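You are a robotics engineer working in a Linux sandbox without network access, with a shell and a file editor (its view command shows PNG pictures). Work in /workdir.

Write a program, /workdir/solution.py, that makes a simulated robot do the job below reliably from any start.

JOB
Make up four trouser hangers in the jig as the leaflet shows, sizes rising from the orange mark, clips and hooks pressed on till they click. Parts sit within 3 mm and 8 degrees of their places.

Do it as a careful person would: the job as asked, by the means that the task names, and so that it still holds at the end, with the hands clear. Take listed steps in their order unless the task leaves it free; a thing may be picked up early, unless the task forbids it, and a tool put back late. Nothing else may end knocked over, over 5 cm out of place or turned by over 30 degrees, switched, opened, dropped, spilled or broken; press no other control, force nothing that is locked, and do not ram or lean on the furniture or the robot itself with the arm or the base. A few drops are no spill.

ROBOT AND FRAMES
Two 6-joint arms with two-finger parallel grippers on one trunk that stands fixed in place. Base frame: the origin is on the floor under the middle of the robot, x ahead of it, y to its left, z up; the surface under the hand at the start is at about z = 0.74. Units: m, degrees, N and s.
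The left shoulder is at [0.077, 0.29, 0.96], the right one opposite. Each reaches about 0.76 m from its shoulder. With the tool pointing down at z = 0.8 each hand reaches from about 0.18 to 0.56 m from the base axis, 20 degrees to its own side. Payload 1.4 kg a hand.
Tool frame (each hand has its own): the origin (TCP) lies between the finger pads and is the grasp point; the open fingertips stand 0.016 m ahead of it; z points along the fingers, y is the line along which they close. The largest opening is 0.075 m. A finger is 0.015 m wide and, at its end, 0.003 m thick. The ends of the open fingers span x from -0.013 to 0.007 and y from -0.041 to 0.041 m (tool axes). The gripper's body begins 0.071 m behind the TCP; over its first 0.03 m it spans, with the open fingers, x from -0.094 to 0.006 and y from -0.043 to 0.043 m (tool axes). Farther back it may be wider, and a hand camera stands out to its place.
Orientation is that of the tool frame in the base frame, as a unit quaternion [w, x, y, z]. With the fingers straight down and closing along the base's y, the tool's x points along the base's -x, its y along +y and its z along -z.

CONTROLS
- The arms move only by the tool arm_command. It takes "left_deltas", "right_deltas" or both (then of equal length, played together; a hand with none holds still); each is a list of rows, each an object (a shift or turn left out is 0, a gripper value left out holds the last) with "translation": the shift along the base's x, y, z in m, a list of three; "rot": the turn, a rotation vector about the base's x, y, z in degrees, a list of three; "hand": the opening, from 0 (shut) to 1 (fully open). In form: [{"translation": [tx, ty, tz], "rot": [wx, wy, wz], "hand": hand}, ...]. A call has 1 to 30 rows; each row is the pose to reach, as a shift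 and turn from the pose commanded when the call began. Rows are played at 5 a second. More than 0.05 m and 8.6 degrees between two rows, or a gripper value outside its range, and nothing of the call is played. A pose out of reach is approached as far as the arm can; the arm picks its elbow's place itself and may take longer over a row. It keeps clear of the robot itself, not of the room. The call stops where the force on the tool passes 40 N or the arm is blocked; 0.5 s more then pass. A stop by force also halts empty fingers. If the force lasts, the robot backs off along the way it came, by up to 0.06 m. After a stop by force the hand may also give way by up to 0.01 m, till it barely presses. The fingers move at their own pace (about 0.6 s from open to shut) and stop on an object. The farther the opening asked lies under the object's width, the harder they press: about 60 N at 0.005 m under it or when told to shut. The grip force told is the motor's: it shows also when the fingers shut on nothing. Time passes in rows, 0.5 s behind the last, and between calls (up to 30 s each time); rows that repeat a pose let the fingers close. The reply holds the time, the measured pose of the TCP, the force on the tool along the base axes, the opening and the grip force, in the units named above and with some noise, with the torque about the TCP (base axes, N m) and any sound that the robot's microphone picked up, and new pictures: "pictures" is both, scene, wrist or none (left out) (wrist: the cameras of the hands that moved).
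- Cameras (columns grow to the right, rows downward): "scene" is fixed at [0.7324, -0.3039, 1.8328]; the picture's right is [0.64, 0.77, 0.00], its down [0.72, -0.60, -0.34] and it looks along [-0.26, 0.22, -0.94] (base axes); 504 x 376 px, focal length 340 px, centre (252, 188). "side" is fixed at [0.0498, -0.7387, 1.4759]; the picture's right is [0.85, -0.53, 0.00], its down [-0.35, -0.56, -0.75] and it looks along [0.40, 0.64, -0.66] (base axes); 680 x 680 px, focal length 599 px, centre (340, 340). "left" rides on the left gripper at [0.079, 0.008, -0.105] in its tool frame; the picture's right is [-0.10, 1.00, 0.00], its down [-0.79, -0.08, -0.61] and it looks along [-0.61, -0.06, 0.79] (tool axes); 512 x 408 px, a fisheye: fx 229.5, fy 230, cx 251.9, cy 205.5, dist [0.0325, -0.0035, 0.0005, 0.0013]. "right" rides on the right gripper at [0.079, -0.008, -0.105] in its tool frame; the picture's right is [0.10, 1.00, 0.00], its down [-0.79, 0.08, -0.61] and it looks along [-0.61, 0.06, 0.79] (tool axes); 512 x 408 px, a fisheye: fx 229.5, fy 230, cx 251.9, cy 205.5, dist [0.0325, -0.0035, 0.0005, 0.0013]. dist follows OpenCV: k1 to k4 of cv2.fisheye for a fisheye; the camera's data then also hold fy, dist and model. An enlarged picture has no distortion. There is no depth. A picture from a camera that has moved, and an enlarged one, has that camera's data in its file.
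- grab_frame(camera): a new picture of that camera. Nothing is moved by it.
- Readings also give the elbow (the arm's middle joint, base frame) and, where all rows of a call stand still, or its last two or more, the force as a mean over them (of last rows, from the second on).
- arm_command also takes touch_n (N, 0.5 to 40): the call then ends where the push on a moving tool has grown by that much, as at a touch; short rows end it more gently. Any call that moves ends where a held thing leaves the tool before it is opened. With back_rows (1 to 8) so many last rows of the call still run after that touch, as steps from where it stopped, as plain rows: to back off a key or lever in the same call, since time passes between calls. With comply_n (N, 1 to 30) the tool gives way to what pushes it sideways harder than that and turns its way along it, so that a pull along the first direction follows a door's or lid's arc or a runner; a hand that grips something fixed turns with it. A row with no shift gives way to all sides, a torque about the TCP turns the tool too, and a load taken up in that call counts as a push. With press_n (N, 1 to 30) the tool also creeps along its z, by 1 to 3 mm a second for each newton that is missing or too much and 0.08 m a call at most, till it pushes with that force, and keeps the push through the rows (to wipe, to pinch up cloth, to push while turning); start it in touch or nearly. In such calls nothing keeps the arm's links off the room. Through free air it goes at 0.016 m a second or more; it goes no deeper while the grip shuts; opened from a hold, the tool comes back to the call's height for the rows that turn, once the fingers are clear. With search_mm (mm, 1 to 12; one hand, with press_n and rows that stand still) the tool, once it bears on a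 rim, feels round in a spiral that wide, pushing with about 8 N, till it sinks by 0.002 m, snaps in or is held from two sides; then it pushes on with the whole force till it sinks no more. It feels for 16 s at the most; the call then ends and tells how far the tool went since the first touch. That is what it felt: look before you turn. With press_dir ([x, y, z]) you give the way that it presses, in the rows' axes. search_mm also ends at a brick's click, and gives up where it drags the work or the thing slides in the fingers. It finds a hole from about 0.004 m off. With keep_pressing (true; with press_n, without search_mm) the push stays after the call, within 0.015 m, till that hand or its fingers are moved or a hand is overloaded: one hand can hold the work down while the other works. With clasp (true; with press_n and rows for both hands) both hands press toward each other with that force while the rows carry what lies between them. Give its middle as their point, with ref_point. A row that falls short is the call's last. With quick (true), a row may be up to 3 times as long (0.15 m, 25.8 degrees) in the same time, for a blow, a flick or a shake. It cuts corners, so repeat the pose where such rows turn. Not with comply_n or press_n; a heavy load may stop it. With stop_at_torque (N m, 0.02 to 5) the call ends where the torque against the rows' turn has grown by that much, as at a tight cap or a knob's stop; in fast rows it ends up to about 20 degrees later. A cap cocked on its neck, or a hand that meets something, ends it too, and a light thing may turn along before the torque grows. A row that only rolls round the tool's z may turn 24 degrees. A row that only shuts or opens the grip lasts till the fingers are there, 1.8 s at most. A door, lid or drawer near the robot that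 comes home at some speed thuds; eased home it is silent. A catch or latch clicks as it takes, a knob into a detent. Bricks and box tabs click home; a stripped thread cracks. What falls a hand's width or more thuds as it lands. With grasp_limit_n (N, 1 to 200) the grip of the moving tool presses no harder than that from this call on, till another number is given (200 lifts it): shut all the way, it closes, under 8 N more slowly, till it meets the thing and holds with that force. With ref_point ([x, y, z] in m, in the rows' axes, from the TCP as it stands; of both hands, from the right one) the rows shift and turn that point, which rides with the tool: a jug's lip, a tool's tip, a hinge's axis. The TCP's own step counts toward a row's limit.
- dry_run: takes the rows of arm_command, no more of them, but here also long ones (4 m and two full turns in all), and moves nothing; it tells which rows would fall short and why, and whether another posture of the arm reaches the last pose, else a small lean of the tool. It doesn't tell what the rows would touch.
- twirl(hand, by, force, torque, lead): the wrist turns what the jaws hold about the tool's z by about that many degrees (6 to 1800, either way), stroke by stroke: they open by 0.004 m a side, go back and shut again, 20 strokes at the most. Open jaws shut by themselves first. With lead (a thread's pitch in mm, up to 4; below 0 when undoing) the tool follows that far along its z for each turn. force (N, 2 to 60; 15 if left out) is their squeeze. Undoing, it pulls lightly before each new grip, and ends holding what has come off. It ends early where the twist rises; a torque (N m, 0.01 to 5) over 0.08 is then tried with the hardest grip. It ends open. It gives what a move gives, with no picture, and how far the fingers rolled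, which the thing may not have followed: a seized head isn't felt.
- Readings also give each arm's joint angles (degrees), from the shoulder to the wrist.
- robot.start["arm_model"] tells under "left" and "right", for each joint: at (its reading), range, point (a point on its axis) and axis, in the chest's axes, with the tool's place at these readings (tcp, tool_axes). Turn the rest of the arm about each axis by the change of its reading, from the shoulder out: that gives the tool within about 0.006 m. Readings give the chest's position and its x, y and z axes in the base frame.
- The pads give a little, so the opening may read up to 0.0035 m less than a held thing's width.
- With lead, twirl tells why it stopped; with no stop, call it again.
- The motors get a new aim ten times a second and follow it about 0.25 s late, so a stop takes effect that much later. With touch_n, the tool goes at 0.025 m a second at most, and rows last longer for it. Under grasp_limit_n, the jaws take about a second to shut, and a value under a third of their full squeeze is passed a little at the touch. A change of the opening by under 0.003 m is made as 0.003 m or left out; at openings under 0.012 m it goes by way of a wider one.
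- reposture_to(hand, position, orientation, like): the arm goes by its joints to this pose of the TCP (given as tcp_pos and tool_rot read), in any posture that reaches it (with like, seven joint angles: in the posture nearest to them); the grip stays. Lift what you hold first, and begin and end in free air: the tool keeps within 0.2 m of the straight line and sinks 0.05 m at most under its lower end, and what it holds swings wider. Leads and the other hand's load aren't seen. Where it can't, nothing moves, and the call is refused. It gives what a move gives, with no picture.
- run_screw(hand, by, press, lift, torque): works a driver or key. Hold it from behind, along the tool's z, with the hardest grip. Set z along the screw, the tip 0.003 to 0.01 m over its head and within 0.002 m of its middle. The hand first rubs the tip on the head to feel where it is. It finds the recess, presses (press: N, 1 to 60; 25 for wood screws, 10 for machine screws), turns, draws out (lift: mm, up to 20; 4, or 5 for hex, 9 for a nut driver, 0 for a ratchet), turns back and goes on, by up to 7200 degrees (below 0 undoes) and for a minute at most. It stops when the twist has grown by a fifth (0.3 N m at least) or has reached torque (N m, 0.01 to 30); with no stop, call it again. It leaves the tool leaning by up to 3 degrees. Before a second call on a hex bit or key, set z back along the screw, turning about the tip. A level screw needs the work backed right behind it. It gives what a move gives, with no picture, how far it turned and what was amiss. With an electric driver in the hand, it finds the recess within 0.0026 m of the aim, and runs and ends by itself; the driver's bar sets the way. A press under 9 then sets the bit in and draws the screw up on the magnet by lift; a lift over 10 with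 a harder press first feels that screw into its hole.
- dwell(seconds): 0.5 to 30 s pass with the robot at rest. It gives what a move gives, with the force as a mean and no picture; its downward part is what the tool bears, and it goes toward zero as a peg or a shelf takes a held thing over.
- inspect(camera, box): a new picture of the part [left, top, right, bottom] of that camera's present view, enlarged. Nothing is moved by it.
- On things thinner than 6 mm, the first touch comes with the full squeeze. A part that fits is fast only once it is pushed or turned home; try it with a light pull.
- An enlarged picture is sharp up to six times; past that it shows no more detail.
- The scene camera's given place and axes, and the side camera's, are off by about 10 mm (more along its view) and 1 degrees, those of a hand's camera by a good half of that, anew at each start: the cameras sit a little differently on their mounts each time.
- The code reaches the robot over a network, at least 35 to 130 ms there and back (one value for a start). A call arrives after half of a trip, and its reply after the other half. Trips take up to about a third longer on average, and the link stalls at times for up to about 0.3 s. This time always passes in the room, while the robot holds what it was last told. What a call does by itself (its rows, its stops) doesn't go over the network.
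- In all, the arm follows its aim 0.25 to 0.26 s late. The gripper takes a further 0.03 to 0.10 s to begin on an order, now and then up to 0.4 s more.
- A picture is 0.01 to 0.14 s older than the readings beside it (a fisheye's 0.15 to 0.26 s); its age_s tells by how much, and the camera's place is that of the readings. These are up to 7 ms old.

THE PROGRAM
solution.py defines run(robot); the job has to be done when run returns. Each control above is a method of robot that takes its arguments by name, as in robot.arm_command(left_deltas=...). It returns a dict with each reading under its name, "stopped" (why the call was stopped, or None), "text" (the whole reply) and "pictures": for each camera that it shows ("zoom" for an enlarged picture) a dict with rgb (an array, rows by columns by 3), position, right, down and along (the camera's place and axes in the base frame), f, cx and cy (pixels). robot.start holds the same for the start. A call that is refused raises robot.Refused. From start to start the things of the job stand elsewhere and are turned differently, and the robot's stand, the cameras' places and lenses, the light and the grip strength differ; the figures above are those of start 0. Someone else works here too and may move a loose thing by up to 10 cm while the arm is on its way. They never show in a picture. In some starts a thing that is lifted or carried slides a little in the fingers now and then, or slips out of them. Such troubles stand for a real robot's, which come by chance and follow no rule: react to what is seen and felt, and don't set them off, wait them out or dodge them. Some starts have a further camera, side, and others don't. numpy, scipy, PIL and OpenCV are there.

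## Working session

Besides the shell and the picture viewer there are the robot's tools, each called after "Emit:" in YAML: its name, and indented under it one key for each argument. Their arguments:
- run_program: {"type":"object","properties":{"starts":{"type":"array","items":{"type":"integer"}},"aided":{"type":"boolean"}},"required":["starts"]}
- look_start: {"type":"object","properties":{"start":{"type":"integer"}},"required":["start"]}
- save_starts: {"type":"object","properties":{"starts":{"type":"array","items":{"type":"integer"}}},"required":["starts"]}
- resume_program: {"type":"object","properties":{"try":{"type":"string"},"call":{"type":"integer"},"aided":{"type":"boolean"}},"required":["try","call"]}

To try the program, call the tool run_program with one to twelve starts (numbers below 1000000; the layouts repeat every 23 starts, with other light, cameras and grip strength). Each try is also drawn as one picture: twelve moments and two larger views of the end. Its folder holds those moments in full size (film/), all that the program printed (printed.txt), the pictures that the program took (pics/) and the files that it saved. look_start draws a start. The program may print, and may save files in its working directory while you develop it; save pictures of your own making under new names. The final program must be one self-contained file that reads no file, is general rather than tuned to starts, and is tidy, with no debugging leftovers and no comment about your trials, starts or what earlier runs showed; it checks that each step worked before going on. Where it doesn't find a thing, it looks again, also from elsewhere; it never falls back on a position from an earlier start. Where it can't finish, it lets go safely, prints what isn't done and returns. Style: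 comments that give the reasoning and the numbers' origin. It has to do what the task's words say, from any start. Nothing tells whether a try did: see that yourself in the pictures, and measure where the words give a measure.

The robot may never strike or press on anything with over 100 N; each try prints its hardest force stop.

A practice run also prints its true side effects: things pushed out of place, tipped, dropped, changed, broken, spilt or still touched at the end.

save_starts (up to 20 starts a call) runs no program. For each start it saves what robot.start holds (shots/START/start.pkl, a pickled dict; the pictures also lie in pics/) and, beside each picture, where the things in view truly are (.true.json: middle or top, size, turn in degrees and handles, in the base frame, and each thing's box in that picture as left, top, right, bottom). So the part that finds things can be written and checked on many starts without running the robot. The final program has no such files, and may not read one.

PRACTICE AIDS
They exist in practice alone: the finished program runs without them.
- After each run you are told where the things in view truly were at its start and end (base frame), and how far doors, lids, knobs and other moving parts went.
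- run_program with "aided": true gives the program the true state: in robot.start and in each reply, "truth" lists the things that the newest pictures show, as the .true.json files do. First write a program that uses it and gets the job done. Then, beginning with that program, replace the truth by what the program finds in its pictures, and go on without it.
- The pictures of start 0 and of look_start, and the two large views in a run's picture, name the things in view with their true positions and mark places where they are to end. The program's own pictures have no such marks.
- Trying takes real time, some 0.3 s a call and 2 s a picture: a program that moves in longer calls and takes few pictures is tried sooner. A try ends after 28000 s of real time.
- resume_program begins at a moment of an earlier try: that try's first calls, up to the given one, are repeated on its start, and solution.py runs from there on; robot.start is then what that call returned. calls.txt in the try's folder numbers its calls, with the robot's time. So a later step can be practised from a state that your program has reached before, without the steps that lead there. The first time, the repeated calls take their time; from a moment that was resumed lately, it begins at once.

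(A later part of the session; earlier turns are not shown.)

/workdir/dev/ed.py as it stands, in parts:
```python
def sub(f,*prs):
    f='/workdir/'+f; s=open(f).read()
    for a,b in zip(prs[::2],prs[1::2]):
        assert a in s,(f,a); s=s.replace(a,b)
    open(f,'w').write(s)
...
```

```bash
cd /workdir && cat src/plan.py src/route.py
```

```text
# ---------------------------------------------------------------- room for the hands
def hand_skin():
    """Points on a shut hand, the side each moves to as it opens, and the room each needs."""
    groups = []
    for s, finger in zip((-1, 1), FINGERS):
        tip = np.vstack([finger.pieces[0], np.array(box((-3.5, 5.5), (0, s * 2.5), (16,))) / 1000])
        groups += [(skin([piece], mm / 1000), s) for piece, mm in zip([tip, *finger.pieces[1:]], (3, 6, 10, 11))]
    body = [box((-94, 6), (-43, 43), (-90, -71)), box((-94, -70), (-22, 22), (-110, -90)),
            lathe([(29, -90), (29, -195)], 12, (-44, 0)), box((-16, 76), (-8, 8), (-129, -120)),
            [(x, y, z) for y in (-19, 19) for x, z in ((70, -123), (84, -138), (101, -125), (88, -109))]]
    groups.append((skin([np.array(p) / 1000 for p in body], 0.011), 0))
    points = np.vstack([p for p, _ in groups])
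    sides = np.concatenate([np.full(len(p), s) for p, s in groups])
    # The fingertips are placed to a millimetre; the hand's tilt adds to that farther back.
    return points, sides[:, None] * [0, 0.5, 0], 0.0006 + 0.045 * np.linalg.norm(points - [0.002, 0, 0.016], axis=1)


HAND, HAND_SIDES, HAND_ROOM = hand_skin()
TIPS = HAND[:, 2] > 0.012
HAND_CORNERS = np.array([(*p, 1000) for p in box((-94, 6), (-43, 43), (-80, -190)) + [(101, 0, -125)]]) / 1000
BERTH = 0.19  # with the hand nearer than this (x) the robot may refuse to go on, to keep clear of its body
JIG_SKIN = np.vstack([skin([p], 0.0025) for p in JIG.pieces if p[:, 2].max() > 0.005]
                     + [skin([np.array(p) / 1000], 0.0025) for s in (-1, 1) for p in (
                         box((s * 169 - 20, s * 170 - 20), (-430, 430), (-10, 0)), box((-190, 150), (s * 429, s * 430), (-10, 0)))])


def hand_points(T, opening):
    return apply(T, HAND + opening * HAND_SIDES)


def link_centres(side, q):
    """Centres of 50 mm balls that cover the arm from the shoulder to the wrist motors."""
    points, axes, _ = chain(side, q)
    forearm = points[2] + rz(q[0]) @ ry(q[1] + q[2]) @ [-0.06, 0, 0.04]
    return np.vstack([np.linspace(points[1], points[2], 6)[1:], np.linspace(forearm, points[3], 6),
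                      points[4], points[4] - 0.045 * axes[4]])


class Space:
    """Everything that a hand must keep off: the ground, the furniture, the fixture and some parts."""

    def __init__(self, jig, parts, but=None):
        # What lies on the table is in front of the leaflet's foot.
        self.jig, self.foot = jig, max(0.2, apply(inv(jig), but.centre())[0] + 0.045 if but else 0)
        parts = [part for part in parts if part is not but]
        self.tree = cKDTree(np.vstack([apply(jig, JIG_SKIN)] + [apply(p.T, p.kind.skin) for p in parts]), balanced_tree=False)

    def gaps(self, points, most=0.025):
        local = apply(inv(self.jig), points)
        x, _, z = points.T
        # The leaflet leans back behind the board, odds and ends lie to its left, the robot's plate is before it.
        leaflet = (z - TABLE_TOP - 2.2 * (local[:, 0] - np.where(np.abs(local[:, 1] + 0.04) < 0.29, self.foot, 0.26))) / 2.4
        clutter = np.maximum(0.53 - local[:, 1], z - TABLE_TOP - 0.06)
        return np.minimum.reduce([self.tree.query(points, distance_upper_bound=most)[0],
                                  z - ground(self.jig, points), leaflet, clutter, x - 0.14])

    def room(self, T, opening):
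        return (self.gaps(hand_points(T, opening), 0.016) - HAND_ROOM).min()


def arms_apart(a, qa, b, qb):
    """The room between one arm's links and the other's links and hand, and the other way round."""
    balls = [link_centres(arm.side, q) for arm, q in ((a, qa), (b, qb))]
    hands = [hand_points(fk(arm.side, q), 0.05)[::6] for arm, q in ((a, qa), (b, qb))]
    return min(cdist(*balls).min() - 0.1, cdist(balls[0], hands[1]).min() - 0.055, cdist(balls[1], hands[0]).min() - 0.055)


# ---------------------------------------------------------------- grasps
class Hold:
    """A place to grip a part (mm): between two faces along `axis`, or, if round, anywhere across it.

    At need it may be taken as far off as `span`. With `fitting` it serves to put the part in its place.
    """

    def __init__(self, centre, span, axis, width, cost, fitting=False, round_=False, squares_up=False):
        self.centre, self.span = np.array(centre) / 1000, np.array(span) / 1000
        self.axis, self.width = unit(axis), width / 1000
        self.cost, self.fitting, self.round, self.squares_up = cost, fitting, round_, squares_up


X, Y, Z = np.eye(3)
BARS.holds = [Hold((0, 0, 32), (0, 0, 4), Z, 12, 0, fitting=True, round_=True)] + \
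    [Hold((0, y, 12), (0, 6, 3), X, 7, 0.5, fitting=True) for y in (-26, 26)] + \
    [Hold((0, y, 9), (0, 9, 0), Z, 18, 0.5) for y in (-45, -28, 28, 45)]
CLIPS.holds = [Hold((0, 0, 45), (6, 0, 5), Y, 22, 0, fitting=True, squares_up=True)] + \
    [Hold((0, 0, z), span, axis, width, 0.2, squares_up=True)
     for z in (10, 24) for span, axis, width in (((6, 0, 7), Y, 22), ((0, 7, 7), X, 17))] + \
    [Hold((0, 0, 28), (5, 6, 0), Z, 56, 2.5, squares_up=True)]
for each in MARKERS:
    each.holds = [Hold((0, 0, 9), (0, 0, 4), Z, 22, 0, fitting=True, round_=True),
                  Hold((0, 0, 8), (7, 7, 0), Z, 16, 1, squares_up=True)]
HOOKS.holds = [Hold((0, 0, 20), (0, 0, 5), Z, 15, 0, fitting=True, round_=True)] + \
    [Hold((0, 0, LOOP_Z), (0, 0, 0), rx(a * DEG) @ Y, 44, 0.5) for a in (-10, 5, 20, 35, 50)] + \
    [Hold((0, *(a + b) / 2), (0, 0, 0), (0, *(b - a)), 4, 2, round_=True) for a, b in zip(WIRE[::2], WIRE[1::2])]


class Grasp:
    """The tool at T, opened so far, about to take a hold; `grip` is the tool's pose in the part's frame then."""

    def __init__(self, arm, hold, T, grip, opening, cost):
        self.arm, self.hold, self.T, self.grip, self.opening, self.cost = arm, hold, T, grip, opening, cost


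def closings(hold, T):
    """Directions to close along, each with the turn that the fingers give the part, and a cost."""
    axis = T[:3, :3] @ hold.axis
    level = unit(np.cross(axis, UP)) if abs(axis[2]) < 0.97 else unit(np.cross(axis, X))
    if hold.round:
        return [(rot(axis * a * DEG) @ level, np.eye(3), 0) for a in range(0, 360, 15)]
    turns = [(np.zeros(3), 0)]
    if hold.squares_up:
        turns += [(s * 16 * DEG * about, 1) for s in (-1, 1) for about in (level, np.cross(axis, level))]
    return [(s * rot(turn) @ axis, rot(turn), cost) for turn, cost in turns for s in (-1, 1)]


def bite(point):
    """How far inside the outline of a finger pad a point of the tool's frame lies."""
    x, z = point[0], point[2]
    return min(0.007 - x, 0.0155 - z, (0.0212 - x - z) / 1.41, (x + 0.0055 + 0.83 * (0.0145 - z)) / 1.3)


def strain(ease):
    """A cost for postures near a limit."""
    return 1.5 * np.maximum(0, 1 - ease / 14) ** 2


def awkwardness(arm, tools, least=3):
    """The cost of working with the tool at these poses: least with level fingers and a slight lean."""
    ease = arm.ease(tools, shifted(tools, 0.04 * UP))
    lean = np.arctan2(-tools[..., 2, 0], -tools[..., 2, 2]) / DEG
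    nearest = (tools[..., 0, :] @ HAND_CORNERS.T).min(-1)
    cost = 5 * tools[..., 2, 1] ** 2 + ((lean - 15) / 50) ** 2 + strain(ease) + (np.maximum(BERTH - nearest, 0) / 0.025) ** 2
    return np.where((ease > least) & (np.abs(tools[..., 2, 1]) < 0.55) & (np.abs(lean - 20) < 56), cost, np.inf)


def own_room(kind, grip, opening):
    """The room between the hand and the part that it is round."""
    return (kind.tree.query(hand_points(grip, opening), distance_upper_bound=0.012)[0] - np.minimum(HAND_ROOM, 0.003)).min()


def backed(T, distance):
    return shifted(T, -distance * T[..., :3, 2])


def checked(arm, kind, T, space, hold, centre, tool, squared, cost):
    """The grasp near `tool` for which there is room, lifted clear of the ground if need be; else None."""
    lift = max((ground(space.jig, tips) + 0.0013 - tips[:, 2]).max()
               for tips in (hand_points(tool, hold.width + extra)[TIPS] for extra in (0, 0.009)))
    for more in (0, 0.002, 0.004):
        at = shifted(tool, (max(lift, 0) + more) * UP)
        depth = bite(apply(inv(at), centre))
        if depth < 0.001:
            break
        if own_room(kind, inv(squared) @ at, hold.width + 0.005) < 0:
            continue
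        room = space.room(at, hold.width + 0.009)
        if room < -0.004:
            break
        if room > 0 and space.room(at, hold.width) > 0:
            if hand_points(at, hold.width)[:, 0].min() < BERTH and not arm.permitted(arm.posture(np.array([shifted(at, 0.04 * UP), at]))):
                break
            for extra, dearer in ((0.018, 0), (0.013, 0.3), (0.009, 0.8)):
                opening = hold.width + extra
                if own_room(kind, inv(T) @ at, opening) > 0 and (extra < 0.01 or space.room(at, opening + 0.003) > 0):
                    return Grasp(arm, hold, at, inv(squared) @ at, opening, cost + dearer + 0.5 * max(0, 4.5 - depth * 1000))
    return None


LEANS = np.array([pose(ry(-a * DEG)) for a in range(-30, 72, 5)])


def grasps(arm, kind, T, space, fitting=False, onward=None, each=2, dice=None):
    """Ways for an arm to hold a part that is at T, roughly the best first, `each` to a closing direction.

    `onward` tells what grips (the tool's poses in the part's frame) would cost afterwards.
    With `dice` the holds are varied at random, to find a way at the end of the reach or in a tight corner.
    """
    def vary(by):
        return np.asarray(by) * (dice.uniform(-1, 1, 3) if dice else 0.0)

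    options = []
    for hold in kind.holds:
        for y, turn, cost in closings(hold, T) if hold.fitting or not fitting else ():
            askew = rot(vary([8 * DEG] * 3))
            y, centre = askew @ y, apply(T, hold.centre + vary(hold.span))
            if abs(y[2]) < 0.55:
                down = unit(y[2] * y - UP)
                tools = (pose(np.c_[np.cross(y, down), y, down] @ rot(vary([0, 2.5 * DEG, 0])), centre) @ LEANS
                         @ pose(None, -np.abs(vary([0.003, 0, 0.004])) - [0.0005, 0, 0.0085]))
                squared, taken = T if hold.round else turned(T, askew @ turn, centre), []
                costs = hold.cost + cost + awkwardness(arm, tools, 1 if dice else 3) + (3 if dice else 0)
                if onward and np.isfinite(costs).any():
                    costs += onward(inv(squared) @ tools)
                options += [(costs[k], k, taken, (hold, centre, tools[k], squared)) for k in np.nonzero(np.isfinite(costs))[0]]
    for cost, k, taken, option in sorted(options, key=lambda o: o[0]):
        if onward or (len(taken) < each and all(abs(k - other) > 2 for other in taken)):
            grasp = checked(arm, kind, T, space, *option, cost)
            if grasp:
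                taken.append(k)
                yield grasp


def last_resorts(arms, kind, T, space):
    dice = np.random.default_rng(0)
    for _ in range(150):
        for arm in arms:
            yield from grasps(arm, kind, T, space, dice=dice)


def best(found, count):
    return sorted(itertools.islice(found, count), key=lambda f: f.cost)


for each in KINDS:
    each.tree = cKDTree(each.skin)
    each.twins = np.array([pose(rz(a * DEG)) for a in range(0, 360, 360 if each is HOOKS else 10 if each in MARKERS else 180)])


def setting(kind, held, places, space, slack=0.0):
    """The best way to bring a held part to one of these poses without changing the grip; else None."""
    tools = places @ held.grip
    costs = awkwardness(held.arm, tools, 0 if slack else 3)
    for k in np.argsort(costs)[:25]:
        if np.isfinite(costs[k]) and space.room(tools[k], held.hold.width + 0.009) > -slack:
            return Grasp(held.arm, held.hold, tools[k], held.grip, held.hold.width + 0.009, costs[k])
    return None


def passes(kind, held, wanted, slack=0.0):
    """Of the wanted grasps, those that a second hand can take while the first one holds the part."""
    width = held.hold.width
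    tree = cKDTree(np.vstack([hand_points(backed(held.grip, back), width + extra)
                              for back, extra in ((0, 0), (0, 0.01), (0.02, 0.01))]), balanced_tree=False)
    need = 0.003 + 2.5 * HAND_ROOM - slack
    for grasp in wanted:
        opening = grasp.hold.width + 0.014
        for grip in kind.twins @ grasp.grip:
            if all((tree.query(hand_points(backed(grip, back), gap)[::step], distance_upper_bound=0.03)[0] > need[::step]).all()
                   and (not back or own_room(kind, backed(grip, back), gap) > 0)
                   for back, gap, step in ((0, opening, 12), (0, grasp.hold.width, 1), (0, opening, 1),
                                           (0.012, opening, 2), (0.025, opening, 2))):
                yield Grasp(grasp.arm, grasp.hold, None, grip, opening, grasp.cost)


TURNS = np.array([pose(R) for R in Rotation.random(1500, random_state=0).as_matrix()])


def station(kind, giver, taker, space):
    """Where to hand a part over, and at what cost: low, and beside the jig, in case it should fall."""
    spots = np.array([(x, y, z) for x in (-0.11, 0) for y in (-0.22, 0, 0.22) for z in (0.1, 0.16, 0.24)])
    places = np.concatenate([shifted(TURNS @ pose(None, -kind.centre), spot) for spot in apply(space.jig, spots)])
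    costs = np.repeat(5 * spots[:, 2] + 1.0 * (spots[:, 1] == 0), len(TURNS))
    for grasp in (giver, taker):
        ease = grasp.arm.ease(places @ grasp.grip, places @ backed(grasp.grip, 0.045))
        places, costs = places[ease > 5], (costs + strain(ease / 1.5))[ease > 5]
    for k in np.argsort(costs)[:60]:
        tools = [places[k] @ grasp.grip for grasp in (giver, taker)]
        points = np.vstack([apply(places[k], kind.coarse)] + [hand_points(backed(T, back), 0.05)[::8] for T in tools for back in (0, 0.045)])
        if space.gaps(points).min() > 0.022 and arms_apart(giver.arm, giver.arm.posture(tools[0]), taker.arm, taker.arm.posture(tools[1])) > 0.01:
            return places[k], costs[k]
    return None, np.inf

# ---------------------------------------------------------------- from where a part lies to where it belongs
class Step:
    """What to do next with a held part, and the cost of all that remains."""

    def __init__(self, cost=np.inf, what=None, grasp=None, place=None):
        self.cost, self.what, self.grasp, self.place = cost, what, grasp, place

    def __lt__(self, other):
        return self.cost < other.cost


def grips_in_air(arm, kind):
    """Grasps from all sides, for a hand that only holds a part while the other takes it anew."""
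    for hold in kind.holds:
        for y, _, cost in closings(hold, np.eye(4))[::6 if hold.round else 1]:
            for lean in range(0, 360, 30) if hold.cost + cost < 1 else ():
                z = rot(y * lean * DEG) @ unit(np.cross(y, X if abs(y[0]) < 0.9 else Y))
                grip = pose(np.c_[np.cross(y, z), y, z], hold.centre) @ pose(None, (-0.0005, 0, -0.0085))
                if own_room(kind, grip, hold.width + 0.005) > 0:
                    yield Grasp(arm, hold, None, grip, None, hold.cost)


class Route:
    """Plans the grasps that take a part to `goal`: directly, from hand to hand, or by laying it down."""

    def __init__(self, arms, kind, goal, space):
        self.arms, self.kind, self.space, self.places = arms, kind, space, goal @ kind.twins
        self.finals = {arm: best(grasps(arm, kind, goal, space, fitting=True, each=4), 30) for arm in arms}

    def directly(self, held, slack=0.0):
        end = held.hold.fitting and setting(self.kind, held, self.places, self.space, slack)
        return Step(end.cost, 'fit', end) if end else Step()

    def by_hand(self, held, again=False, slack=0.0, limit=np.inf):
        other, = (arm for arm in self.arms if arm is not held.arm)
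        if self.kind in MARKERS or not self.finals[held.arm if again else other]:
            return Step()
        wanted = sorted(grips_in_air(other, self.kind), key=lambda g: g.cost + abs(g.grip[:3, 2] @ held.grip[:3, 2] + 0.4)) \
            if again else self.finals[other]
        steps = [Step()]
        for taker in itertools.islice(passes(self.kind, held, wanted, slack), 25 if again else 6):
            if 2.5 + taker.cost > min(limit, min(steps).cost) or len(steps) > 3:
                break
            rest = self.by_hand(taker).cost if again else 0
            if rest < np.inf:
                place, cost = station(self.kind, held, taker, self.space)
                steps += [Step(2 + taker.cost + cost + rest, 'pass', taker, place)] * (place is not None)
        return min(steps)

    def resting_places(self):
        """Poses in which the part could be let go on a free spot of the board, and their costs."""
        jig, kind = self.space.jig, self.kind
        spots = apply(jig, [(x, y, 0) for x in np.arange(-0.16, 0.13, 0.02) for y in np.arange(-0.38, 0.39, 0.02)
                            if x < -0.145 or abs(y) > 0.16])
        free = self.space.tree.query(spots + 0.03 * UP)[0]
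        reach = sum(np.maximum(np.linalg.norm((spots - BASE[arm.side])[:, :2], axis=1) - 0.46, 0) for arm in self.arms)
        spot_costs = 8 * reach + 100 * np.maximum(0.06 - free, 0)
        keep = np.argsort(spot_costs)[:40]
        places, costs = [], []
        for R, cost in kind.releases:
            for yaw in range(0, 360, 20):
                T = pose(rz(yaw * DEG) @ R) @ pose(None, -kind.centre)
                lift = 0.0015 - apply(T, kind.shape.corners)[:, 2].min()
                places += [shifted(T, spot + lift * UP) for spot in spots[keep]]
                costs += list(spot_costs[keep] + cost)
        return np.array(places), np.array(costs)

    def by_table(self, held, dice):
        places, costs = self.resting_places()
        costs = costs + awkwardness(held.arm, places @ held.grip) + 0.5 * dice.random(len(costs))
        for k in np.argsort(costs)[:300]:
            tool, points = places[k] @ held.grip, apply(places[k], self.kind.coarse)
            if np.isfinite(costs[k]) and self.space.tree.query(points)[0].min() > 0.007 \
                    and (ground(self.space.jig, points) == BOARD_TOP).all() and self.space.room(tool, held.hold.width + 0.012) > 0:
                return Step(8 + costs[k], 'lay', Grasp(held.arm, held.hold, tool, held.grip, held.hold.width + 0.012, 0), places[k])
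        return Step()

    def next_step(self, held, dice):
        """The part is in the hand, a little off what was planned: allow for that."""
        step = self.directly(held, 0.0015)
        for again in (False, True):
            step = step if step.what else self.by_hand(held, again, 0.002)
        return step if step.what else self.by_table(held, dice)

    def first_grasp(self, T, space, dice, only_move=False):
        kind, steps = self.kind, [Step()]
        for arm in self.arms if not only_move else ():
            for grasp in best(grasps(arm, kind, T, space, fitting=True,
                                     onward=lambda grips: awkwardness(arm, self.places[:, None] @ grips).min(0)), 25):
                steps.append(Step(grasp.cost + self.directly(grasp).cost, 'fit', grasp))
        if min(steps).cost < 3.5:
            return min(steps)
        picks = sorted((g for arm in self.arms for g in best(grasps(arm, kind, T, space, each=4 if kind in MARKERS else 2), 25)),
                       key=lambda g: g.cost)
        picks = picks or best(last_resorts(self.arms, kind, T, space), 10)
        for again in (False, True) if not only_move else ():
            for grasp in picks[:8] if again else picks:
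                left = min(steps).cost - grasp.cost
                if left > (7 if again else 3):
                    steps.append(Step(grasp.cost + self.by_hand(grasp, again, limit=left).cost, 'pass' * (1 + again), grasp))
        if min(steps).cost == np.inf:
            steps += [Step(grasp.cost + self.by_table(grasp, dice).cost, 'lay', grasp) for grasp in picks[:12]]
        return min(steps)


# A marker that is let go within 54 degrees of upright (11 mm radius, middle 8 mm up) rocks on to its end.
BARS.releases, CLIPS.releases = [(ON_FACE, 0), (ON_BACK, 0)], [(ON_FACE, 0), (ON_BACK, 0), (ON_SIDE, 1), (ON_SIDE.T, 1)]
HOOKS.releases = BARS.releases
for each in MARKERS:
    each.releases = [(ry(tilt * DEG) @ rz(spin * DEG), cost) for tilt, cost in ((0, 0), (15, 0.3), (30, 0.8), (90, 4))
                     for spin in range(0, 360 if tilt else 1, 30)]
```

```bash
cd /workdir && cat src/cell.py src/job.py exp/dbg.py exp/f1.py dev/o.sh dev/v.py dev/ed.py
```

```text
# ---------------------------------------------------------------- moving about and looking
class Cell:
    """The two arms, the fixture and the parts as far as they are known."""

    def __init__(self, robot):
        self.link = Link(robot)
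        self.arms = [Arm(self.link, side) for side in ('left', 'right')]
        self.parts, self.jig, self.dice = [], None, np.random.default_rng(0)

    def other(self, arm):
        return self.arms[arm is self.arms[0]]

    def space(self, but=None):
        return Space(self.jig, [p for p in self.parts if all(p is not arm.load for arm in self.arms)], but)

    def outline(self, arm, q):
        """Points on an arm's hand and its load in the posture q."""
        T = arm.true_pose(q)
        points = hand_points(T, arm.get('finger_gap'))[::4]
        return np.vstack([points, apply(T @ inv(arm.held.grip), arm.load.kind.coarse[::3])]) if arm.load else points

    def ways(self, arm, start, goal):
        """Paths to try: the tool goes straight, then in ever higher arches, then by random detours."""
        share = np.linspace(0, 1, int(np.abs(goal - start).max() / (5 * DEG)) + 8)[:, None]
        plain = start + share * (goal - start)
        a, b = fk(arm.side, start)[:3, 3], fk(arm.side, goal)[:3, 3]
        for height in (0, 0.025, 0.05, 0.09, 0.15):
            path = plain.copy()
            for q, aim in zip(path, a + share * (b - a) + height * np.minimum(1, 6 * share * (1 - share)) * UP):
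                for _ in range(3):
                    at = fk(arm.side, q)[:3, 3]
                    J = arm.jacobian(q, at)[:, :3]
                    q[:3] = np.clip(q[:3] + np.linalg.solve(J.T @ J + 0.004 * np.eye(3), J.T @ (aim - at)), LOW[:3], HIGH[:3])
            yield path
        for size in np.linspace(5, 50, 200) * DEG:
            yield np.clip(plain + np.sin(share * math.pi * [1, 2]) @ (self.dice.normal(size=(2, 6)) * [[size], [size / 3]]), LOW, HIGH)

    def travel(self, arm, goal, opening=None, ask=True):
        """Take an arm to the posture `goal` on a path that touches nothing."""
        other, space, start = self.other(arm), self.space(), arm.reading()[0]
        balls, hand = link_centres(other.side, other.reading()[0]), cKDTree(self.outline(other, other.reading()[0]))

        def room(q):
            points, own = self.outline(arm, q), link_centres(arm.side, q)
            return np.array([min(space.gaps(points).min(), space.gaps(own[8:], 0.08).min() - 0.04),
                             min(hand.query(points, distance_upper_bound=0.06)[0].min(), cdist(balls, points).min() - 0.05,
                                 cdist(own, hand.data).min() - 0.05, cdist(balls, own).min() - 0.09)])

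        ends = [(np.minimum(room(q), 1) - 0.002, fk(arm.side, q)[:3, 3]) for q in (start, goal)]

        def clear(q):
            # 18 mm from things and 40 mm from the other arm, but less near an end that is closer than that.
            at = fk(arm.side, q)[:3, 3]
            return (room(q) > np.min([[0.018, 0.04]] + [gap + 0.15 * np.linalg.norm(at - end) for gap, end in ends], 0)).all()

        may_ask = ask and not other.load
        ways = [] if may_ask and ends[1][0][1] < 0.05 else self.ways(arm, start, goal)
        for path in itertools.islice(ways, 5 if may_ask else None):
            if all(clear(q) for q in itertools.chain(path[3::4], path, (path[1:] + path[:-1]) / 2)):
                if min(self.outline(arm, q)[:, 0].min() for q in path) < BERTH and not arm.permitted(path):
                    if arm.permitted([goal]):
                        continue
                    raise Trouble('the goal is too near the body')
                reply = arm.follow(path[1:], opening=opening)
                if reply['stopped'] or np.abs(arm.reading()[0] - goal).max() > 5 * DEG:
                    say('short', start / DEG, goal / DEG, arm.reading()[0] / DEG, reply['text'][:400])  #D
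                    raise Trouble('the arm was stopped on its way')
                return
        if not may_ask:
            raise Trouble('there is no free path')
        self.stand_by(other)
        self.travel(arm, goal, opening, ask=False)

    def stand_by(self, arm, heading=20):
        goal = parked(arm.side, heading)
        if np.abs(arm.reading()[0] - goal).max() > 4 * DEG:
            self.travel(arm, goal, ask=False)

    def viewpoints(self, arm, target, near, far):
        """Reachable tool poses with the target in the hand camera's view, above the fingers, and the rays' slants."""
        angles = self.dice.uniform([-180, -55, -40], [180, 20, 40], (1500, 3))
        tools = np.tile(np.eye(4), (len(angles), 1, 1))
        tools[:, :3, :3] = Rotation.from_euler('ZYX', angles, degrees=True).as_matrix() @ DOWN
        rays = tools[:, :3, :3] @ ry(-14 * DEG) @ Z
        tools[:, :3, 3] = target - tools[:, :3, :3] @ arm.mount()[:3, 3] - rays * self.dice.uniform(near, far, (len(rays), 1))
        good = (arm.ease(tools) > 6) & (tools[:, 2, 3] > BOARD_TOP + 0.06) & (tools[:, 0, 3] > 0.2)
        return tools[good], np.arccos(-rays[good, 2])

    @staticmethod
    def roomy(space, tools):
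        return (T for T in tools if space.gaps(hand_points(T, 0.05)[::4], 0.04).min() > 0.03 and (HAND_CORNERS @ T[0]).min() > BERTH + 0.02)

    def measure_mount(self, arm):
        """Where the hand camera sits, from the fingers that it sees at three openings."""
        cov = arm.errors_cov[:6, :6]
        for opening in (0.07, 0.008, 0.03):
            arm.grip(opening, rows=3)
            view = arm.look(apply(arm.tool(), [(0, s * (opening / 2 + 0.008), 0.016) for s in (-1, 1)] + [(0, 0, -0.03)]), 0.012)
            view.T, view.cov, view.screens = arm.mount(), cov + spread(0.3, 0.05), []
            fingers = Shape([np.array(p) + [0, s * opening * 500, 0] for s in (-1, 1) for p in finger_pieces(s)[:2]])
            quality = Fit(view).observe(view, Thing(fingers, np.eye(4)), most=500)
            arm.errors[:6], cov = pose_error(view.T, arm.nominal_mount), view.cov
            say('mount', arm.side, round(quality, 2), arm.errors[:6] * U)  #D
        arm.errors_cov[:6, :6] = cov

    def sight_jig(self, arm, first=False):
        """Learn the arm's errors from the jig as its camera sees it now."""
        fixture, H = Thing(JIG, self.jig), arm.slope(arm.camera, arm.errors)
        doubt = H @ arm.errors_cov @ H.T + spread(1.2, 0.3)
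        view = arm.look(apply(self.jig, box((-0.115, 0.115), (-0.13, 0.13), (0, 0.052))), 0.05 if first else 0.015, 2 * doubt)
        view.screens += self.parts
        if first:
            # Centimetres may be missing as yet: the orange strip gives a better beginning.
            view.T = self.jig @ inv(spot_jig(view)[0]) @ view.T
            fixture.cov = spread((6, 6, 10), (3, 3, 2))
            Fit(fixture).observe(view, fixture, need=0.2, most=500)
            view.T, view.cov, fixture.T = self.jig @ inv(fixture.T) @ view.T, spread(4, 1), self.jig
        quality = Fit(view).observe(view, fixture, most=600)
        off = pose_error(view.T, arm.camera())
        say('jig', arm.side, round(quality, 2), off * U, round(off @ np.linalg.solve(doubt + view.cov, off))); shot(view, [fixture], 'jig')  #D
        KEEP.append(dict(side=arm.side, read=arm.reading(), seen=inv(self.jig) @ view.T, jig=self.jig, cov=view.cov, q=quality, nominal=arm.nominal_mount, errors=arm.errors.copy()))  #D
        if quality < 0.38 or off @ np.linalg.solve(doubt + view.cov, off) > 40:
            return None
        arm.learn(arm.camera, view.T, view.cov + spread(0.45, 0.1))
        return view

    def calibrate(self, arm):
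        """Look at the jig from postures that tell most about the arm's errors."""
        def worth(T):
            q = arm.posture(T)
            H = arm.slope(lambda errors: arm.true_pose(q, errors) @ arm.mount(errors), arm.errors)
            return np.linalg.slogdet(H @ arm.errors_cov @ H.T + spread(0.5, 0.12))[1]

        floors = []
        for _ in range(12):
            tools, slants = self.viewpoints(arm, self.jig[:3, 3], 0.25 if floors else 0.33, 0.38)
            tools = tools[slants < 47 * DEG] if floors else tools[np.argsort(slants)[:20]]
            tools = list(itertools.islice(self.roomy(self.space(), tools[tools[:, 2, 3] > BOARD_TOP + 0.11]), 15))
            self.travel(arm, arm.posture(max(tools, key=worth) if floors else tools[0]))
            view = self.sight_jig(arm, first=not floors)
            floors += [self.floor_colour(view)] if view else []
            if len(floors) == 6:
                balance = self.floor / np.median(floors, 0)
                arm.balance = balance / balance[1]
                return self.stand_by(arm)
        raise Trouble('a hand camera does not find the jig')

    def anchor(self, arm):
        """The scene camera's places are off by a centimetre or more: move the map to where this arm finds it."""
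        off = np.r_[arm.errors[16:18], 0]
        self.jig, self.scene = shifted(self.jig, -off), shifted(self.scene, -off)
        for part in self.parts:
            part.T = shifted(part.T, -off)
        arm.errors[16:18] = 0

    def get_ready(self):
        for arm in self.arms:
            self.measure_mount(arm)
        self.survey()
        self.calibrate(self.arms[0])
        self.anchor(self.arms[0])
        self.calibrate(self.arms[1])

    def floor_colour(self, view):
        grid = np.linspace(-0.07, 0.07, 9)
        colours = view.sample(view.rgb, view.project(apply(self.jig, box(grid, grid, (0.004,))))) + 1
        return np.median(colours / colours[:, 1:2], 0)

    def scene_pictures(self):
        """The scene camera's whole view and enlarged tiles of the table, each about 0.36 m wide."""
        whole = self.link.call('grab_frame', camera='scene')['pictures']['scene']
        view = View(whole, camera_pose(whole))
        centre = (spot_jig(view)[0] if self.jig is None else self.jig)[:3, 3]
        pixels = view.project(centre + box(np.arange(-0.27, 0.24, 0.01), np.arange(-0.51, 0.52, 0.01), (0,)))
        pixels = pixels[view.inside(pixels, 0)]
        size = (0.36 * view.f / np.linalg.norm(view.T[:3, 3] - centre) * np.array([1, 0.75])).astype(int)
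        first = pixels.min(0).astype(int)
        corners = np.minimum(first + np.unique(((pixels - first) // size).astype(int), axis=0) * size, view.size - size)
        return [whole] + [self.link.call('inspect', camera='scene', box=[*c.tolist(), *(c + size).tolist()])['pictures']['zoom']
                          for c in corners]

    def survey(self):
        """Find the fixture and the parts with the scene camera, the arms being out of the way."""
        for arm in self.arms:
            arm.follow([parked(arm.side, 70)])
        pictures = self.scene_pictures()

        def top_view(jig, half, pixel):
            return from_above([View(p, self.scene) for p in pictures], jig @ pose(None, (-0.02, 0, 0)), half, pixel)

        self.scene = camera_pose(pictures[0])
        rough = spot_jig(View(pictures[0], self.scene))[0]
        ray = 0.015 * np.r_[rough[:3, 3] - self.scene[:3, 3], 0, 0, 0]
        fixture = Thing(JIG, rough, spread((3, 4, 1), 1.3) + np.outer(ray, ray))
        top = top_view(rough, (0.22, 0.47), 0.001)
        for cov in (fixture.cov, spread(1, 0.2)):
            fixture.cov = cov
            quality = Fit(fixture).observe(top, fixture, need=0.2, most=700)
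            say('fixture', round(quality, 2), pose_error(fixture.T, rough) * U)  #D
        # The fixture is level: whatever tilt it shows is the camera's.
        self.jig = levelled(pose(fixture.T[:3, :3], rough[:3, 3]), BOARD_TOP)
        self.scene = self.jig @ inv(fixture.T) @ self.scene
        top = top_view(self.jig, (0.26, 0.52), 0.0008)
        top.balance = table_balance(top, self.jig)
        self.floor = self.floor_colour(top) * top.balance
        found = find_parts(top, self.jig, KINDS, top.covered)
        self.parts = [p for kind in KINDS for p in [p for p in found if p.kind is kind][:kind.count]]
        say('survey', ' '.join(p.kind.name[:2] + '%d' % (100 * p.score) for p in self.parts)); shot(top, self.parts + [Thing(JIG, self.jig)], 'survey')  #D

    def look_down(self, target, radius):
        """A hand camera's picture of a round patch of the table, from as straight above as an arm gets."""
        space, options = self.space(), []
        for arm in self.arms:
            near = max(0.19, 2.2 * radius)
            tools, slants = self.viewpoints(arm, target, near, near + 0.1)
            costs = (4 * slants ** 2 + 0.25 * np.abs(arm.posture(tools) - arm.reading()[0]).max(1)
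                     + 4 * np.linalg.norm(tools[:, :3, 3] - target, axis=1))
            order = np.argsort(costs)
            options += [(costs[k], arm, tools[k]) for k in itertools.islice((k for k in order if any(True for _ in self.roomy(space, [tools[k]]))), 1)]
        _, arm, T = min(options, key=lambda o: o[0])
        self.travel(arm, arm.posture(T))
        view = arm.look(target + np.array(lathe([(radius, 0)], 8)), 0.005)
        view.balance = arm.balance
        return view

    def examine(self, part):
        """Look at a loose part from close by, and settle how it lies."""
        kind, centre = part.kind, part.centre()
        radius = np.linalg.norm(kind.coarse - kind.centre, axis=1).max() + 0.025
        view = self.look_down(centre, radius)
        top = from_above([view], pose(None, (*centre[:2], BOARD_TOP)), (radius + 0.01,) * 2, 0.0008)
        top.balance = view.balance
        tries = [part] + [p for p in find_parts(top, self.jig, [kind], top.covered, 4) if np.linalg.norm(p.centre() - centre) < 0.02]
        if kind is CLIPS:
            tries += [Part(kind, turned(p.T, rot(math.pi * p.T[:3, 0]), apply(p.T, (0, 0, 0.028)))) for p in tries]
        for each in tries:
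            each.doubt((2, 2, 1.5), (2, 2, 1) if kind is BARS else 4)
            fit = Fit(each)
            each.score = fit.observe(view, each, each.likeness(view.balance), need=0.2) + fit.support
        winner = max(tries, key=lambda p: p.score)
        say('examine', kind.name, [round(p.score, 2) for p in tries], (winner.centre() - centre) * 1000); shot(view, [winner], 'exam')  #D
        part.T, part.cov = winner.T, winner.cov
        return winner.score > 0.7


def parked(side, heading):
    """A posture with the hand drawn in above the table, swung outward by `heading` degrees."""
    return np.array([heading if side == 'left' else -heading, 15, 85, 75, 0, 0]) * DEG

# ---------------------------------------------------------------- handling the parts
class Handler(Cell):
    def way_out(self, arm, T, opening, space, length=0.045):
        """The shift by which an open hand at T gets clear with the most room; it also comes in that way."""
        back, options = -T[:3, 2], []
        level = unit(back * [1, 1, 0] + 0.3 * T[:3, 0] * [1, 1, 0])
        for cost, way in enumerate((unit(UP + back), UP, back, unit(back - T[:3, 0]), unit(level + 0.2 * UP), unit(0.2 * UP - level))):
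            if arm.ease(shifted(T, length * way)) > 0:
                room = min(space.room(shifted(T, share * length * way), opening) for share in (0.15, 0.3, 0.5, 0.75, 1))
                free = space.gaps(hand_points(shifted(T, length * way), opening)).min()
                options.append((0.0001 * cost - min(room, 0.002) - 0.1 * min(free, 0.015), length * way))
        return min(options, key=lambda o: o[0])[1]

    def watch(self, arm, part, screens=(), need=0.3, name='watch'):
        """Refit a part to a new picture of a hand camera, taking the camera's place as right."""
        view = arm.look(apply(part.T, np.clip(part.shape.corners, -0.1, 0.1)), 0.012)
        view.screens += list(screens)
        before = part.T; c0 = part.centre()  #D
        quality = Fit(part).observe(view, part, part.likeness(arm.balance), need=need)
        say(name, arm.side, round(quality, 2), (part.centre() - c0) * 1000, pose_error(part.T, before)[3:] / DEG); shot(view, [part], name)  #D
        return quality >= need

    def carried(self, arm):
        arm.load.T = arm.tool() @ inv(arm.held.grip)
        return arm.load

    def check_grip(self, arm, mm=2.0, degrees=4.0):
        """Is the part still in the fingers, and how does it sit?"""
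        if arm.get('finger_gap') < max(arm.held.hold.width - 0.005, 0.0005):
            raise Trouble('the part is not in the fingers')
        part = self.carried(arm)
        part.doubt((mm, 0.6, mm), degrees, arm.tool()[:3, :3], apply(arm.tool(), (0, 0, 0.0085)))
        if not self.watch(arm, part, name='held') and part.kind is not BARS:
            raise Trouble('the part is not seen in the fingers')
        arm.held.grip = inv(part.T) @ arm.tool()

    def close_on(self, part, grasp, T):
        arm = grasp.arm
        arm.line(T)
        arm.settle(T, 0.0011, 2)
        gap = arm.grip(0, 50)
        say('closed', gap, grasp.hold.width, arm.get('grip_force'), pose_error(arm.tool(), T) * U, arm.get('wrist_force'))  #D
        if not -0.0045 < gap - grasp.hold.width < 0.003:
            raise Trouble('the fingers did not close on the part as planned')
        arm.load, arm.held = part, grasp

    def pick(self, part, grasp):
        arm, planned = grasp.arm, part.T
        self.travel(arm, arm.joints_for(shifted(grasp.T, self.way_out(arm, grasp.T, grasp.opening, self.space()))), grasp.opening)
        part.doubt((1.5, 1.5, 1), 1.5)
        if not self.watch(arm, part, [Thing(JIG, self.jig)] + self.parts, name='pre'):
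            raise Trouble('the part is not where it was')
        moved = part.T @ inv(planned)
        yaw = 0 if grasp.hold.round and abs(planned[2, 2]) > 0.9 else math.atan2(moved[1, 0], moved[0, 0])
        self.close_on(part, grasp, pose(rz(yaw) @ grasp.T[:3, :3], apply(moved, grasp.T[:3, 3])))
        arm.line(shifted(arm.tool(), 0.04 * UP))
        self.check_grip(arm)

    def hand_over(self, giver, step):
        grasp, taker, part = step.grasp, step.grasp.arm, giver.load
        self.travel(giver, giver.joints_for(step.place @ giver.held.grip))
        self.travel(taker, taker.joints_for(self.carried(giver).T @ backed(grasp.grip, 0.035)), grasp.opening)
        part.doubt(2, 2)
        if not self.watch(taker, part, giver.hand_things(giver.tool()), name='offer'):
            raise Trouble('the part is not seen in the other hand')
        self.close_on(part, grasp, part.T @ grasp.grip)
        giver.load = None
        giver.grip(giver.held.hold.width + 0.012)
        giver.line(backed(giver.tool(), 0.04))
        self.check_grip(taker)

    def let_go(self, arm, opening):
        self.carried(arm)
        arm.load = None
        arm.grip(opening)
        arm.line(shifted(arm.tool(), self.way_out(arm, arm.tool(), opening, self.space())))

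    def fetch(self, part, goal):
        """Get a part into a hand that can fit it at `goal`; gives the arm and the route."""
        for _ in range(4):
            if not self.examine(part):
                raise Trouble('the part is not where it was')
            space = self.space(part)
            route = Route(self.arms, part.kind, goal, space)
            step = route.first_grasp(part.T, space, self.dice)
            if not step.what:
                raise Trouble('there is no way to take the part')
            arm = step.grasp.arm
            say('route', step.what, round(step.cost, 1), desc(step.grasp))  #D
            self.pick(part, step.grasp)
            for _ in range(4):
                step = route.next_step(arm.held, self.dice)
                say('step', step.what, round(step.cost, 1), step.what and desc(step.grasp))  #D
                if step.what == 'fit':
                    return step.grasp, route
                if step.what != 'pass':
                    break
                self.hand_over(arm, step)
                arm = step.grasp.arm
            step = route.by_table(arm.held, self.dice)
            self.travel(arm, arm.joints_for(shifted(step.grasp.T, 0.035 * UP)))
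            arm.line(step.grasp.T)
            self.let_go(arm, step.grasp.opening)
        raise Trouble('the part could not be brought into a grip that fits it')
import pickle, time, traceback
TXT=[]; NP=[0]; CALLS=[0]; T00=time.time(); KEEP=[]
np.set_printoptions(precision=1,suppress=True,linewidth=170)
U=np.array([1000,1000,1000,57.3,57.3,57.3])
def say(*a):
    with open('out.txt','a') as f: f.write(f'c{CALLS[0]} p{NP[0]+1} '+' '.join(' '.join(str(x) for x in a).split())+'\n')
_call=Link.call
def _logged(s,name,**k):
    r=_call(s,name,**k); CALLS[0]+=1
    extra=[t for t in r['text'].split('\n') if t and not t.startswith(('left_','right_','chest','time','left joints','right joints')) and 'times; it' not in t]
    if extra and name!='grab_frame': say('  !',str(extra)[:300])
    return r
Link.call=_logged
def shot(v,things,name):
    NP[0]+=1
    im=np.ascontiguousarray((255*(v.raw[...,::-1].clip(0,255)/255)**.75).astype(np.uint8))
    for t in things:
        P,o,ol,_=v.edges(t,350)
        for u,k in zip(v.project(P)+.5,ol): im[int(u[1]),int(u[0])]=(0,0,255) if k else (0,255,0)
    cv2.putText(im,f'{NP[0]} {name} c{CALLS[0]}',(4,14),0,.5,(255,0,255),1); cv2.imwrite(f'v{NP[0]:03d}.jpg',im,[1,92])
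def desc(g):
    o='%s hold%s w%d'%(g.arm.side,(g.hold.centre*1000).round(),g.hold.width*1000)
    if g.T is None: return o
    T=g.T; return o+' yaw%d lean%d tilt%d'%(math.atan2(-T[0,1],T[1,1])/DEG,math.atan2(-T[2,0],-T[2,2])/DEG,math.asin(T[2,1])/DEG)
def peek(cell,arm,points,margin,things=(),name='peek'):
    v=arm.look(points,margin); shot(v,things,name); return v
if 'run' in globals(): main=run
def run(robot):
    try: main(robot)
    except Exception: say(traceback.format_exc())
    pickle.dump(KEEP,open('keep.pkl','wb'))
    say('END real %d s cpu %d s'%(time.time()-T00,time.process_time()))
def aim(c,g,G,rise,target=None):
    a=g.arm; p=a.load
    c.travel(a,a.joints_for(shifted(g.T,(rise+.02)*UP)))
    c.carried(a); c.sight_jig(a); c.check_grip(a,1,1)
    if target:
        old=target.T; target.doubt(1,(.3,2,.3)); c.watch(a,target,[Thing(JIG,c.jig)]+c.parts,name='target'); G=target.T@inv(old)@G; target.T=old
    Ts=G@p.kind.twins@a.held.grip; return min(Ts,key=lambda T:np.linalg.norm(T-g.T)),G
def probe(c,a,T,G,heights,tag):
    for h in heights:
        a.line(shifted(T,h/1000*UP)); r=a.send([np.eye(4)]*2,np.eye(4))
        say(tag,h,(a.tool()[:3,3]-T[:3,3])*1000,a.get('wrist_force'))
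def press(c,a,point,forces,tag):
    q0,origin=a.reading(); T0=a.tool(); tip=apply(inv(T0),point); last=origin
    for F in forces:
        J=a.jacobian(q0,apply(origin,tip)); T=fk(a.side,q0+J.T@[0,0,-F]/a.STIFFNESS)
        a.send([T,T],last); last=T
        say(tag,F,(apply(a.tool(),tip)-point)*1000,a.get('wrist_force'))
def main(robot):
    c=Handler(robot); c.get_ready()
    for a in c.arms: say(a.errors/a.DOUBT,a.balance*100)
    x=.09
    bar=max([p for p in c.parts if p.kind is BARS and p.T[2,2]>.9],key=lambda p:p.T[0,3]); G=c.jig@pose(None,(x,0,.041))
    g,route=c.fetch(bar,G); a=g.arm; T,_=aim(c,g,G,.014)
    a.line(shifted(T,.014*UP)); a.settle(shifted(T,.014*UP),.001)
    a.line(shifted(T,-.002*UP),touch_n=4); c.let_go(a,g.opening); bar.T=G
    def easiest(kind): return min([p for p in c.parts if p.kind is kind and abs(apply(inv(c.jig),p.centre())[1])>.14],key=lambda p:([g.cost for a in c.arms for g in best(grasps(a,kind,p.T,c.space(p)),3)]+[99])[0]-p.score)
    # clip
    p=easiest(CLIPS); G=c.jig@pose(None,(x,.079,.018))
    g,route=c.fetch(p,shifted(G,.01*UP)); a=g.arm; T,G2=aim(c,g,G,.034,bar)
    a.line(shifted(T,.045*UP)); a.settle(shifted(T,.045*UP),.001)
    probe(c,a,T,G,(36,28,20,15,11),'clip'); c.check_grip(a,1,1)
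    c.let_go(a,g.opening); p.doubt((1,2,5),3); c.watch(a,p,c.parts); say('clip at',pose_error(p.T,G2)*U)
    # marker
    p=MARK=[p for p in c.parts if p.kind is MARKERS[3]][0]; G=c.jig@pose(None,(x,0,.063))
    g,route=c.fetch(p,shifted(G,.002*UP)); a=g.arm; T,G2=aim(c,g,G,.016,bar)
    a.line(shifted(T,.019*UP)); a.settle(shifted(T,.019*UP),.0005,7)
    peek(c,a,apply(G,[[0,0,.02]]),.025,[c.carried(a),bar])
    probe(c,a,T,G,(16,14,12,8,3),'mark'); peek(c,a,apply(G,[[0,0,.02]]),.025,[c.carried(a),bar])
    c.let_go(a,g.opening); p.T=G2; p.doubt((1,1,5),2); c.watch(a,p,c.parts); say('marker at',pose_error(p.T,G2)*U)
    # hook
    p=easiest(HOOKS); G=c.jig@pose(None,(x,0,.067))
    g,route=c.fetch(p,G); a=g.arm; T,G2=aim(c,g,G,.014,bar)
    a.line(shifted(T,.015*UP)); a.settle(shifted(T,.015*UP),.0005,7)
    peek(c,a,apply(G,[[0,0,.02]]),.025,[c.carried(a),bar])
    probe(c,a,T,G,(11,8,5,2,0),'hook'); peek(c,a,apply(G,[[0,0,.02]]),.025,[c.carried(a),bar])
    press(c,a,c.carried(a).T[:3,3],(3,6,9,12,15,18,21,24,16,8,0),'hookpress'); peek(c,a,apply(G,[[0,0,.02]]),.025,[c.carried(a),bar])
    c.let_go(a,g.opening); p.T=G2; p.doubt((1,1,3),3); c.watch(a,p,c.parts); say('hook at',pose_error(p.T,G2)*U)
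#!/bin/bash
# usage: o.sh run_start from_call [to_call]
r=${1%_*}; s=${1#*_}; f=$(ls -d /workdir/runs/$(printf %03d $r)_*start$s)/out.txt
awk -v a=${2:-0} -v b=${3:-99999} '{n=substr($1,2)+0} n>=a&&n<=b' $f | sed -E 's/Traceback.*File "solution.py", line ([0-9]+), in ([a-z_]+)(.*)File "solution.py", line/TB \2:\1 ../; s/[~^]{3,}//g' | cut -c1-${W:-260}
import sys,glob,cv2
sys.path.insert(0,'/workdir/dev'); from mont import mont
# usage: v.py cols scale run_start:1,2,3 ...
ims=[]
for a in sys.argv[3:]:
    r,n=a.split(':'); r=r.split('_'); d=glob.glob(f'/workdir/runs/{int(r[0]):03d}_'+('*start'+r[1] if len(r)>1 else '*'))[0]
    for k in n.split(','):
        k=[int(x) for x in k.split('-')]
        ims+=[cv2.imread(f'{d}/v{i:03d}.jpg') for i in range(k[0],k[-1]+1)]
mont([i for i in ims if i is not None],int(sys.argv[1]),'/workdir/view/a.png',float(sys.argv[2]))
def sub(f,*prs):
    f='/workdir/'+f; s=open(f).read()
    for a,b in zip(prs[::2],prs[1::2]):
        assert a in s,(f,a); s=s.replace(a,b)
    open(f,'w').write(s)
def between(f,a,b,new):
    f='/workdir/'+f; s=open(f).read(); i=s.index(a); j=s.index(b,i+1) if b else len(s); open(f,'w').write(s[:i]+new+s[j:])
```

```bash
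cd /workdir && python3 - <<'E'
exec(open('dev/ed.py').read())
sub('exp/dbg.py',"if extra and name!='grab_frame': say","if extra and name not in('grab_frame','dry_run'): say",
"np.set_printoptions(precision=1,suppress=True,linewidth=170)","np.set_printoptions(precision=1,suppress=True,linewidth=170,legacy='1.25')")
E
python3 -c "import numpy; print(numpy.__version__)"; python3 dev/v.py 2 1.3 17_11:27,28 17_12:27,28; ls runs/017_start11 runs/017_start11/film
```

```text
2.3.5
runs/017_start11:
calls.txt
film
film.png
keep.pkl
out.txt
pics
printed.txt
solution.py
v001.jpg
v002.jpg
v003.jpg
v004.jpg
v005.jpg
v006.jpg
v007.jpg
v008.jpg
v009.jpg
v010.jpg
v011.jpg
v012.jpg
v013.jpg
v014.jpg
v015.jpg
v016.jpg
v017.jpg
v018.jpg
v019.jpg
v020.jpg
v021.jpg
v022.jpg
v023.jpg
v024.jpg
v025.jpg
v026.jpg
v027.jpg
v028.jpg
v029.jpg
v030.jpg
v031.jpg
v032.jpg
v033.jpg
v034.jpg
v035.jpg
v036.jpg
v037.jpg
v038.jpg
v039.jpg

runs/017_start11/film:
00_0s.png
01_16s.png
02_37s.png
03_58s.png
04_82s.png
05_93s.png
06_117s.png
07_131s.png
08_153s.png
09_184s.png
10_205s.png
11_236s.png
```

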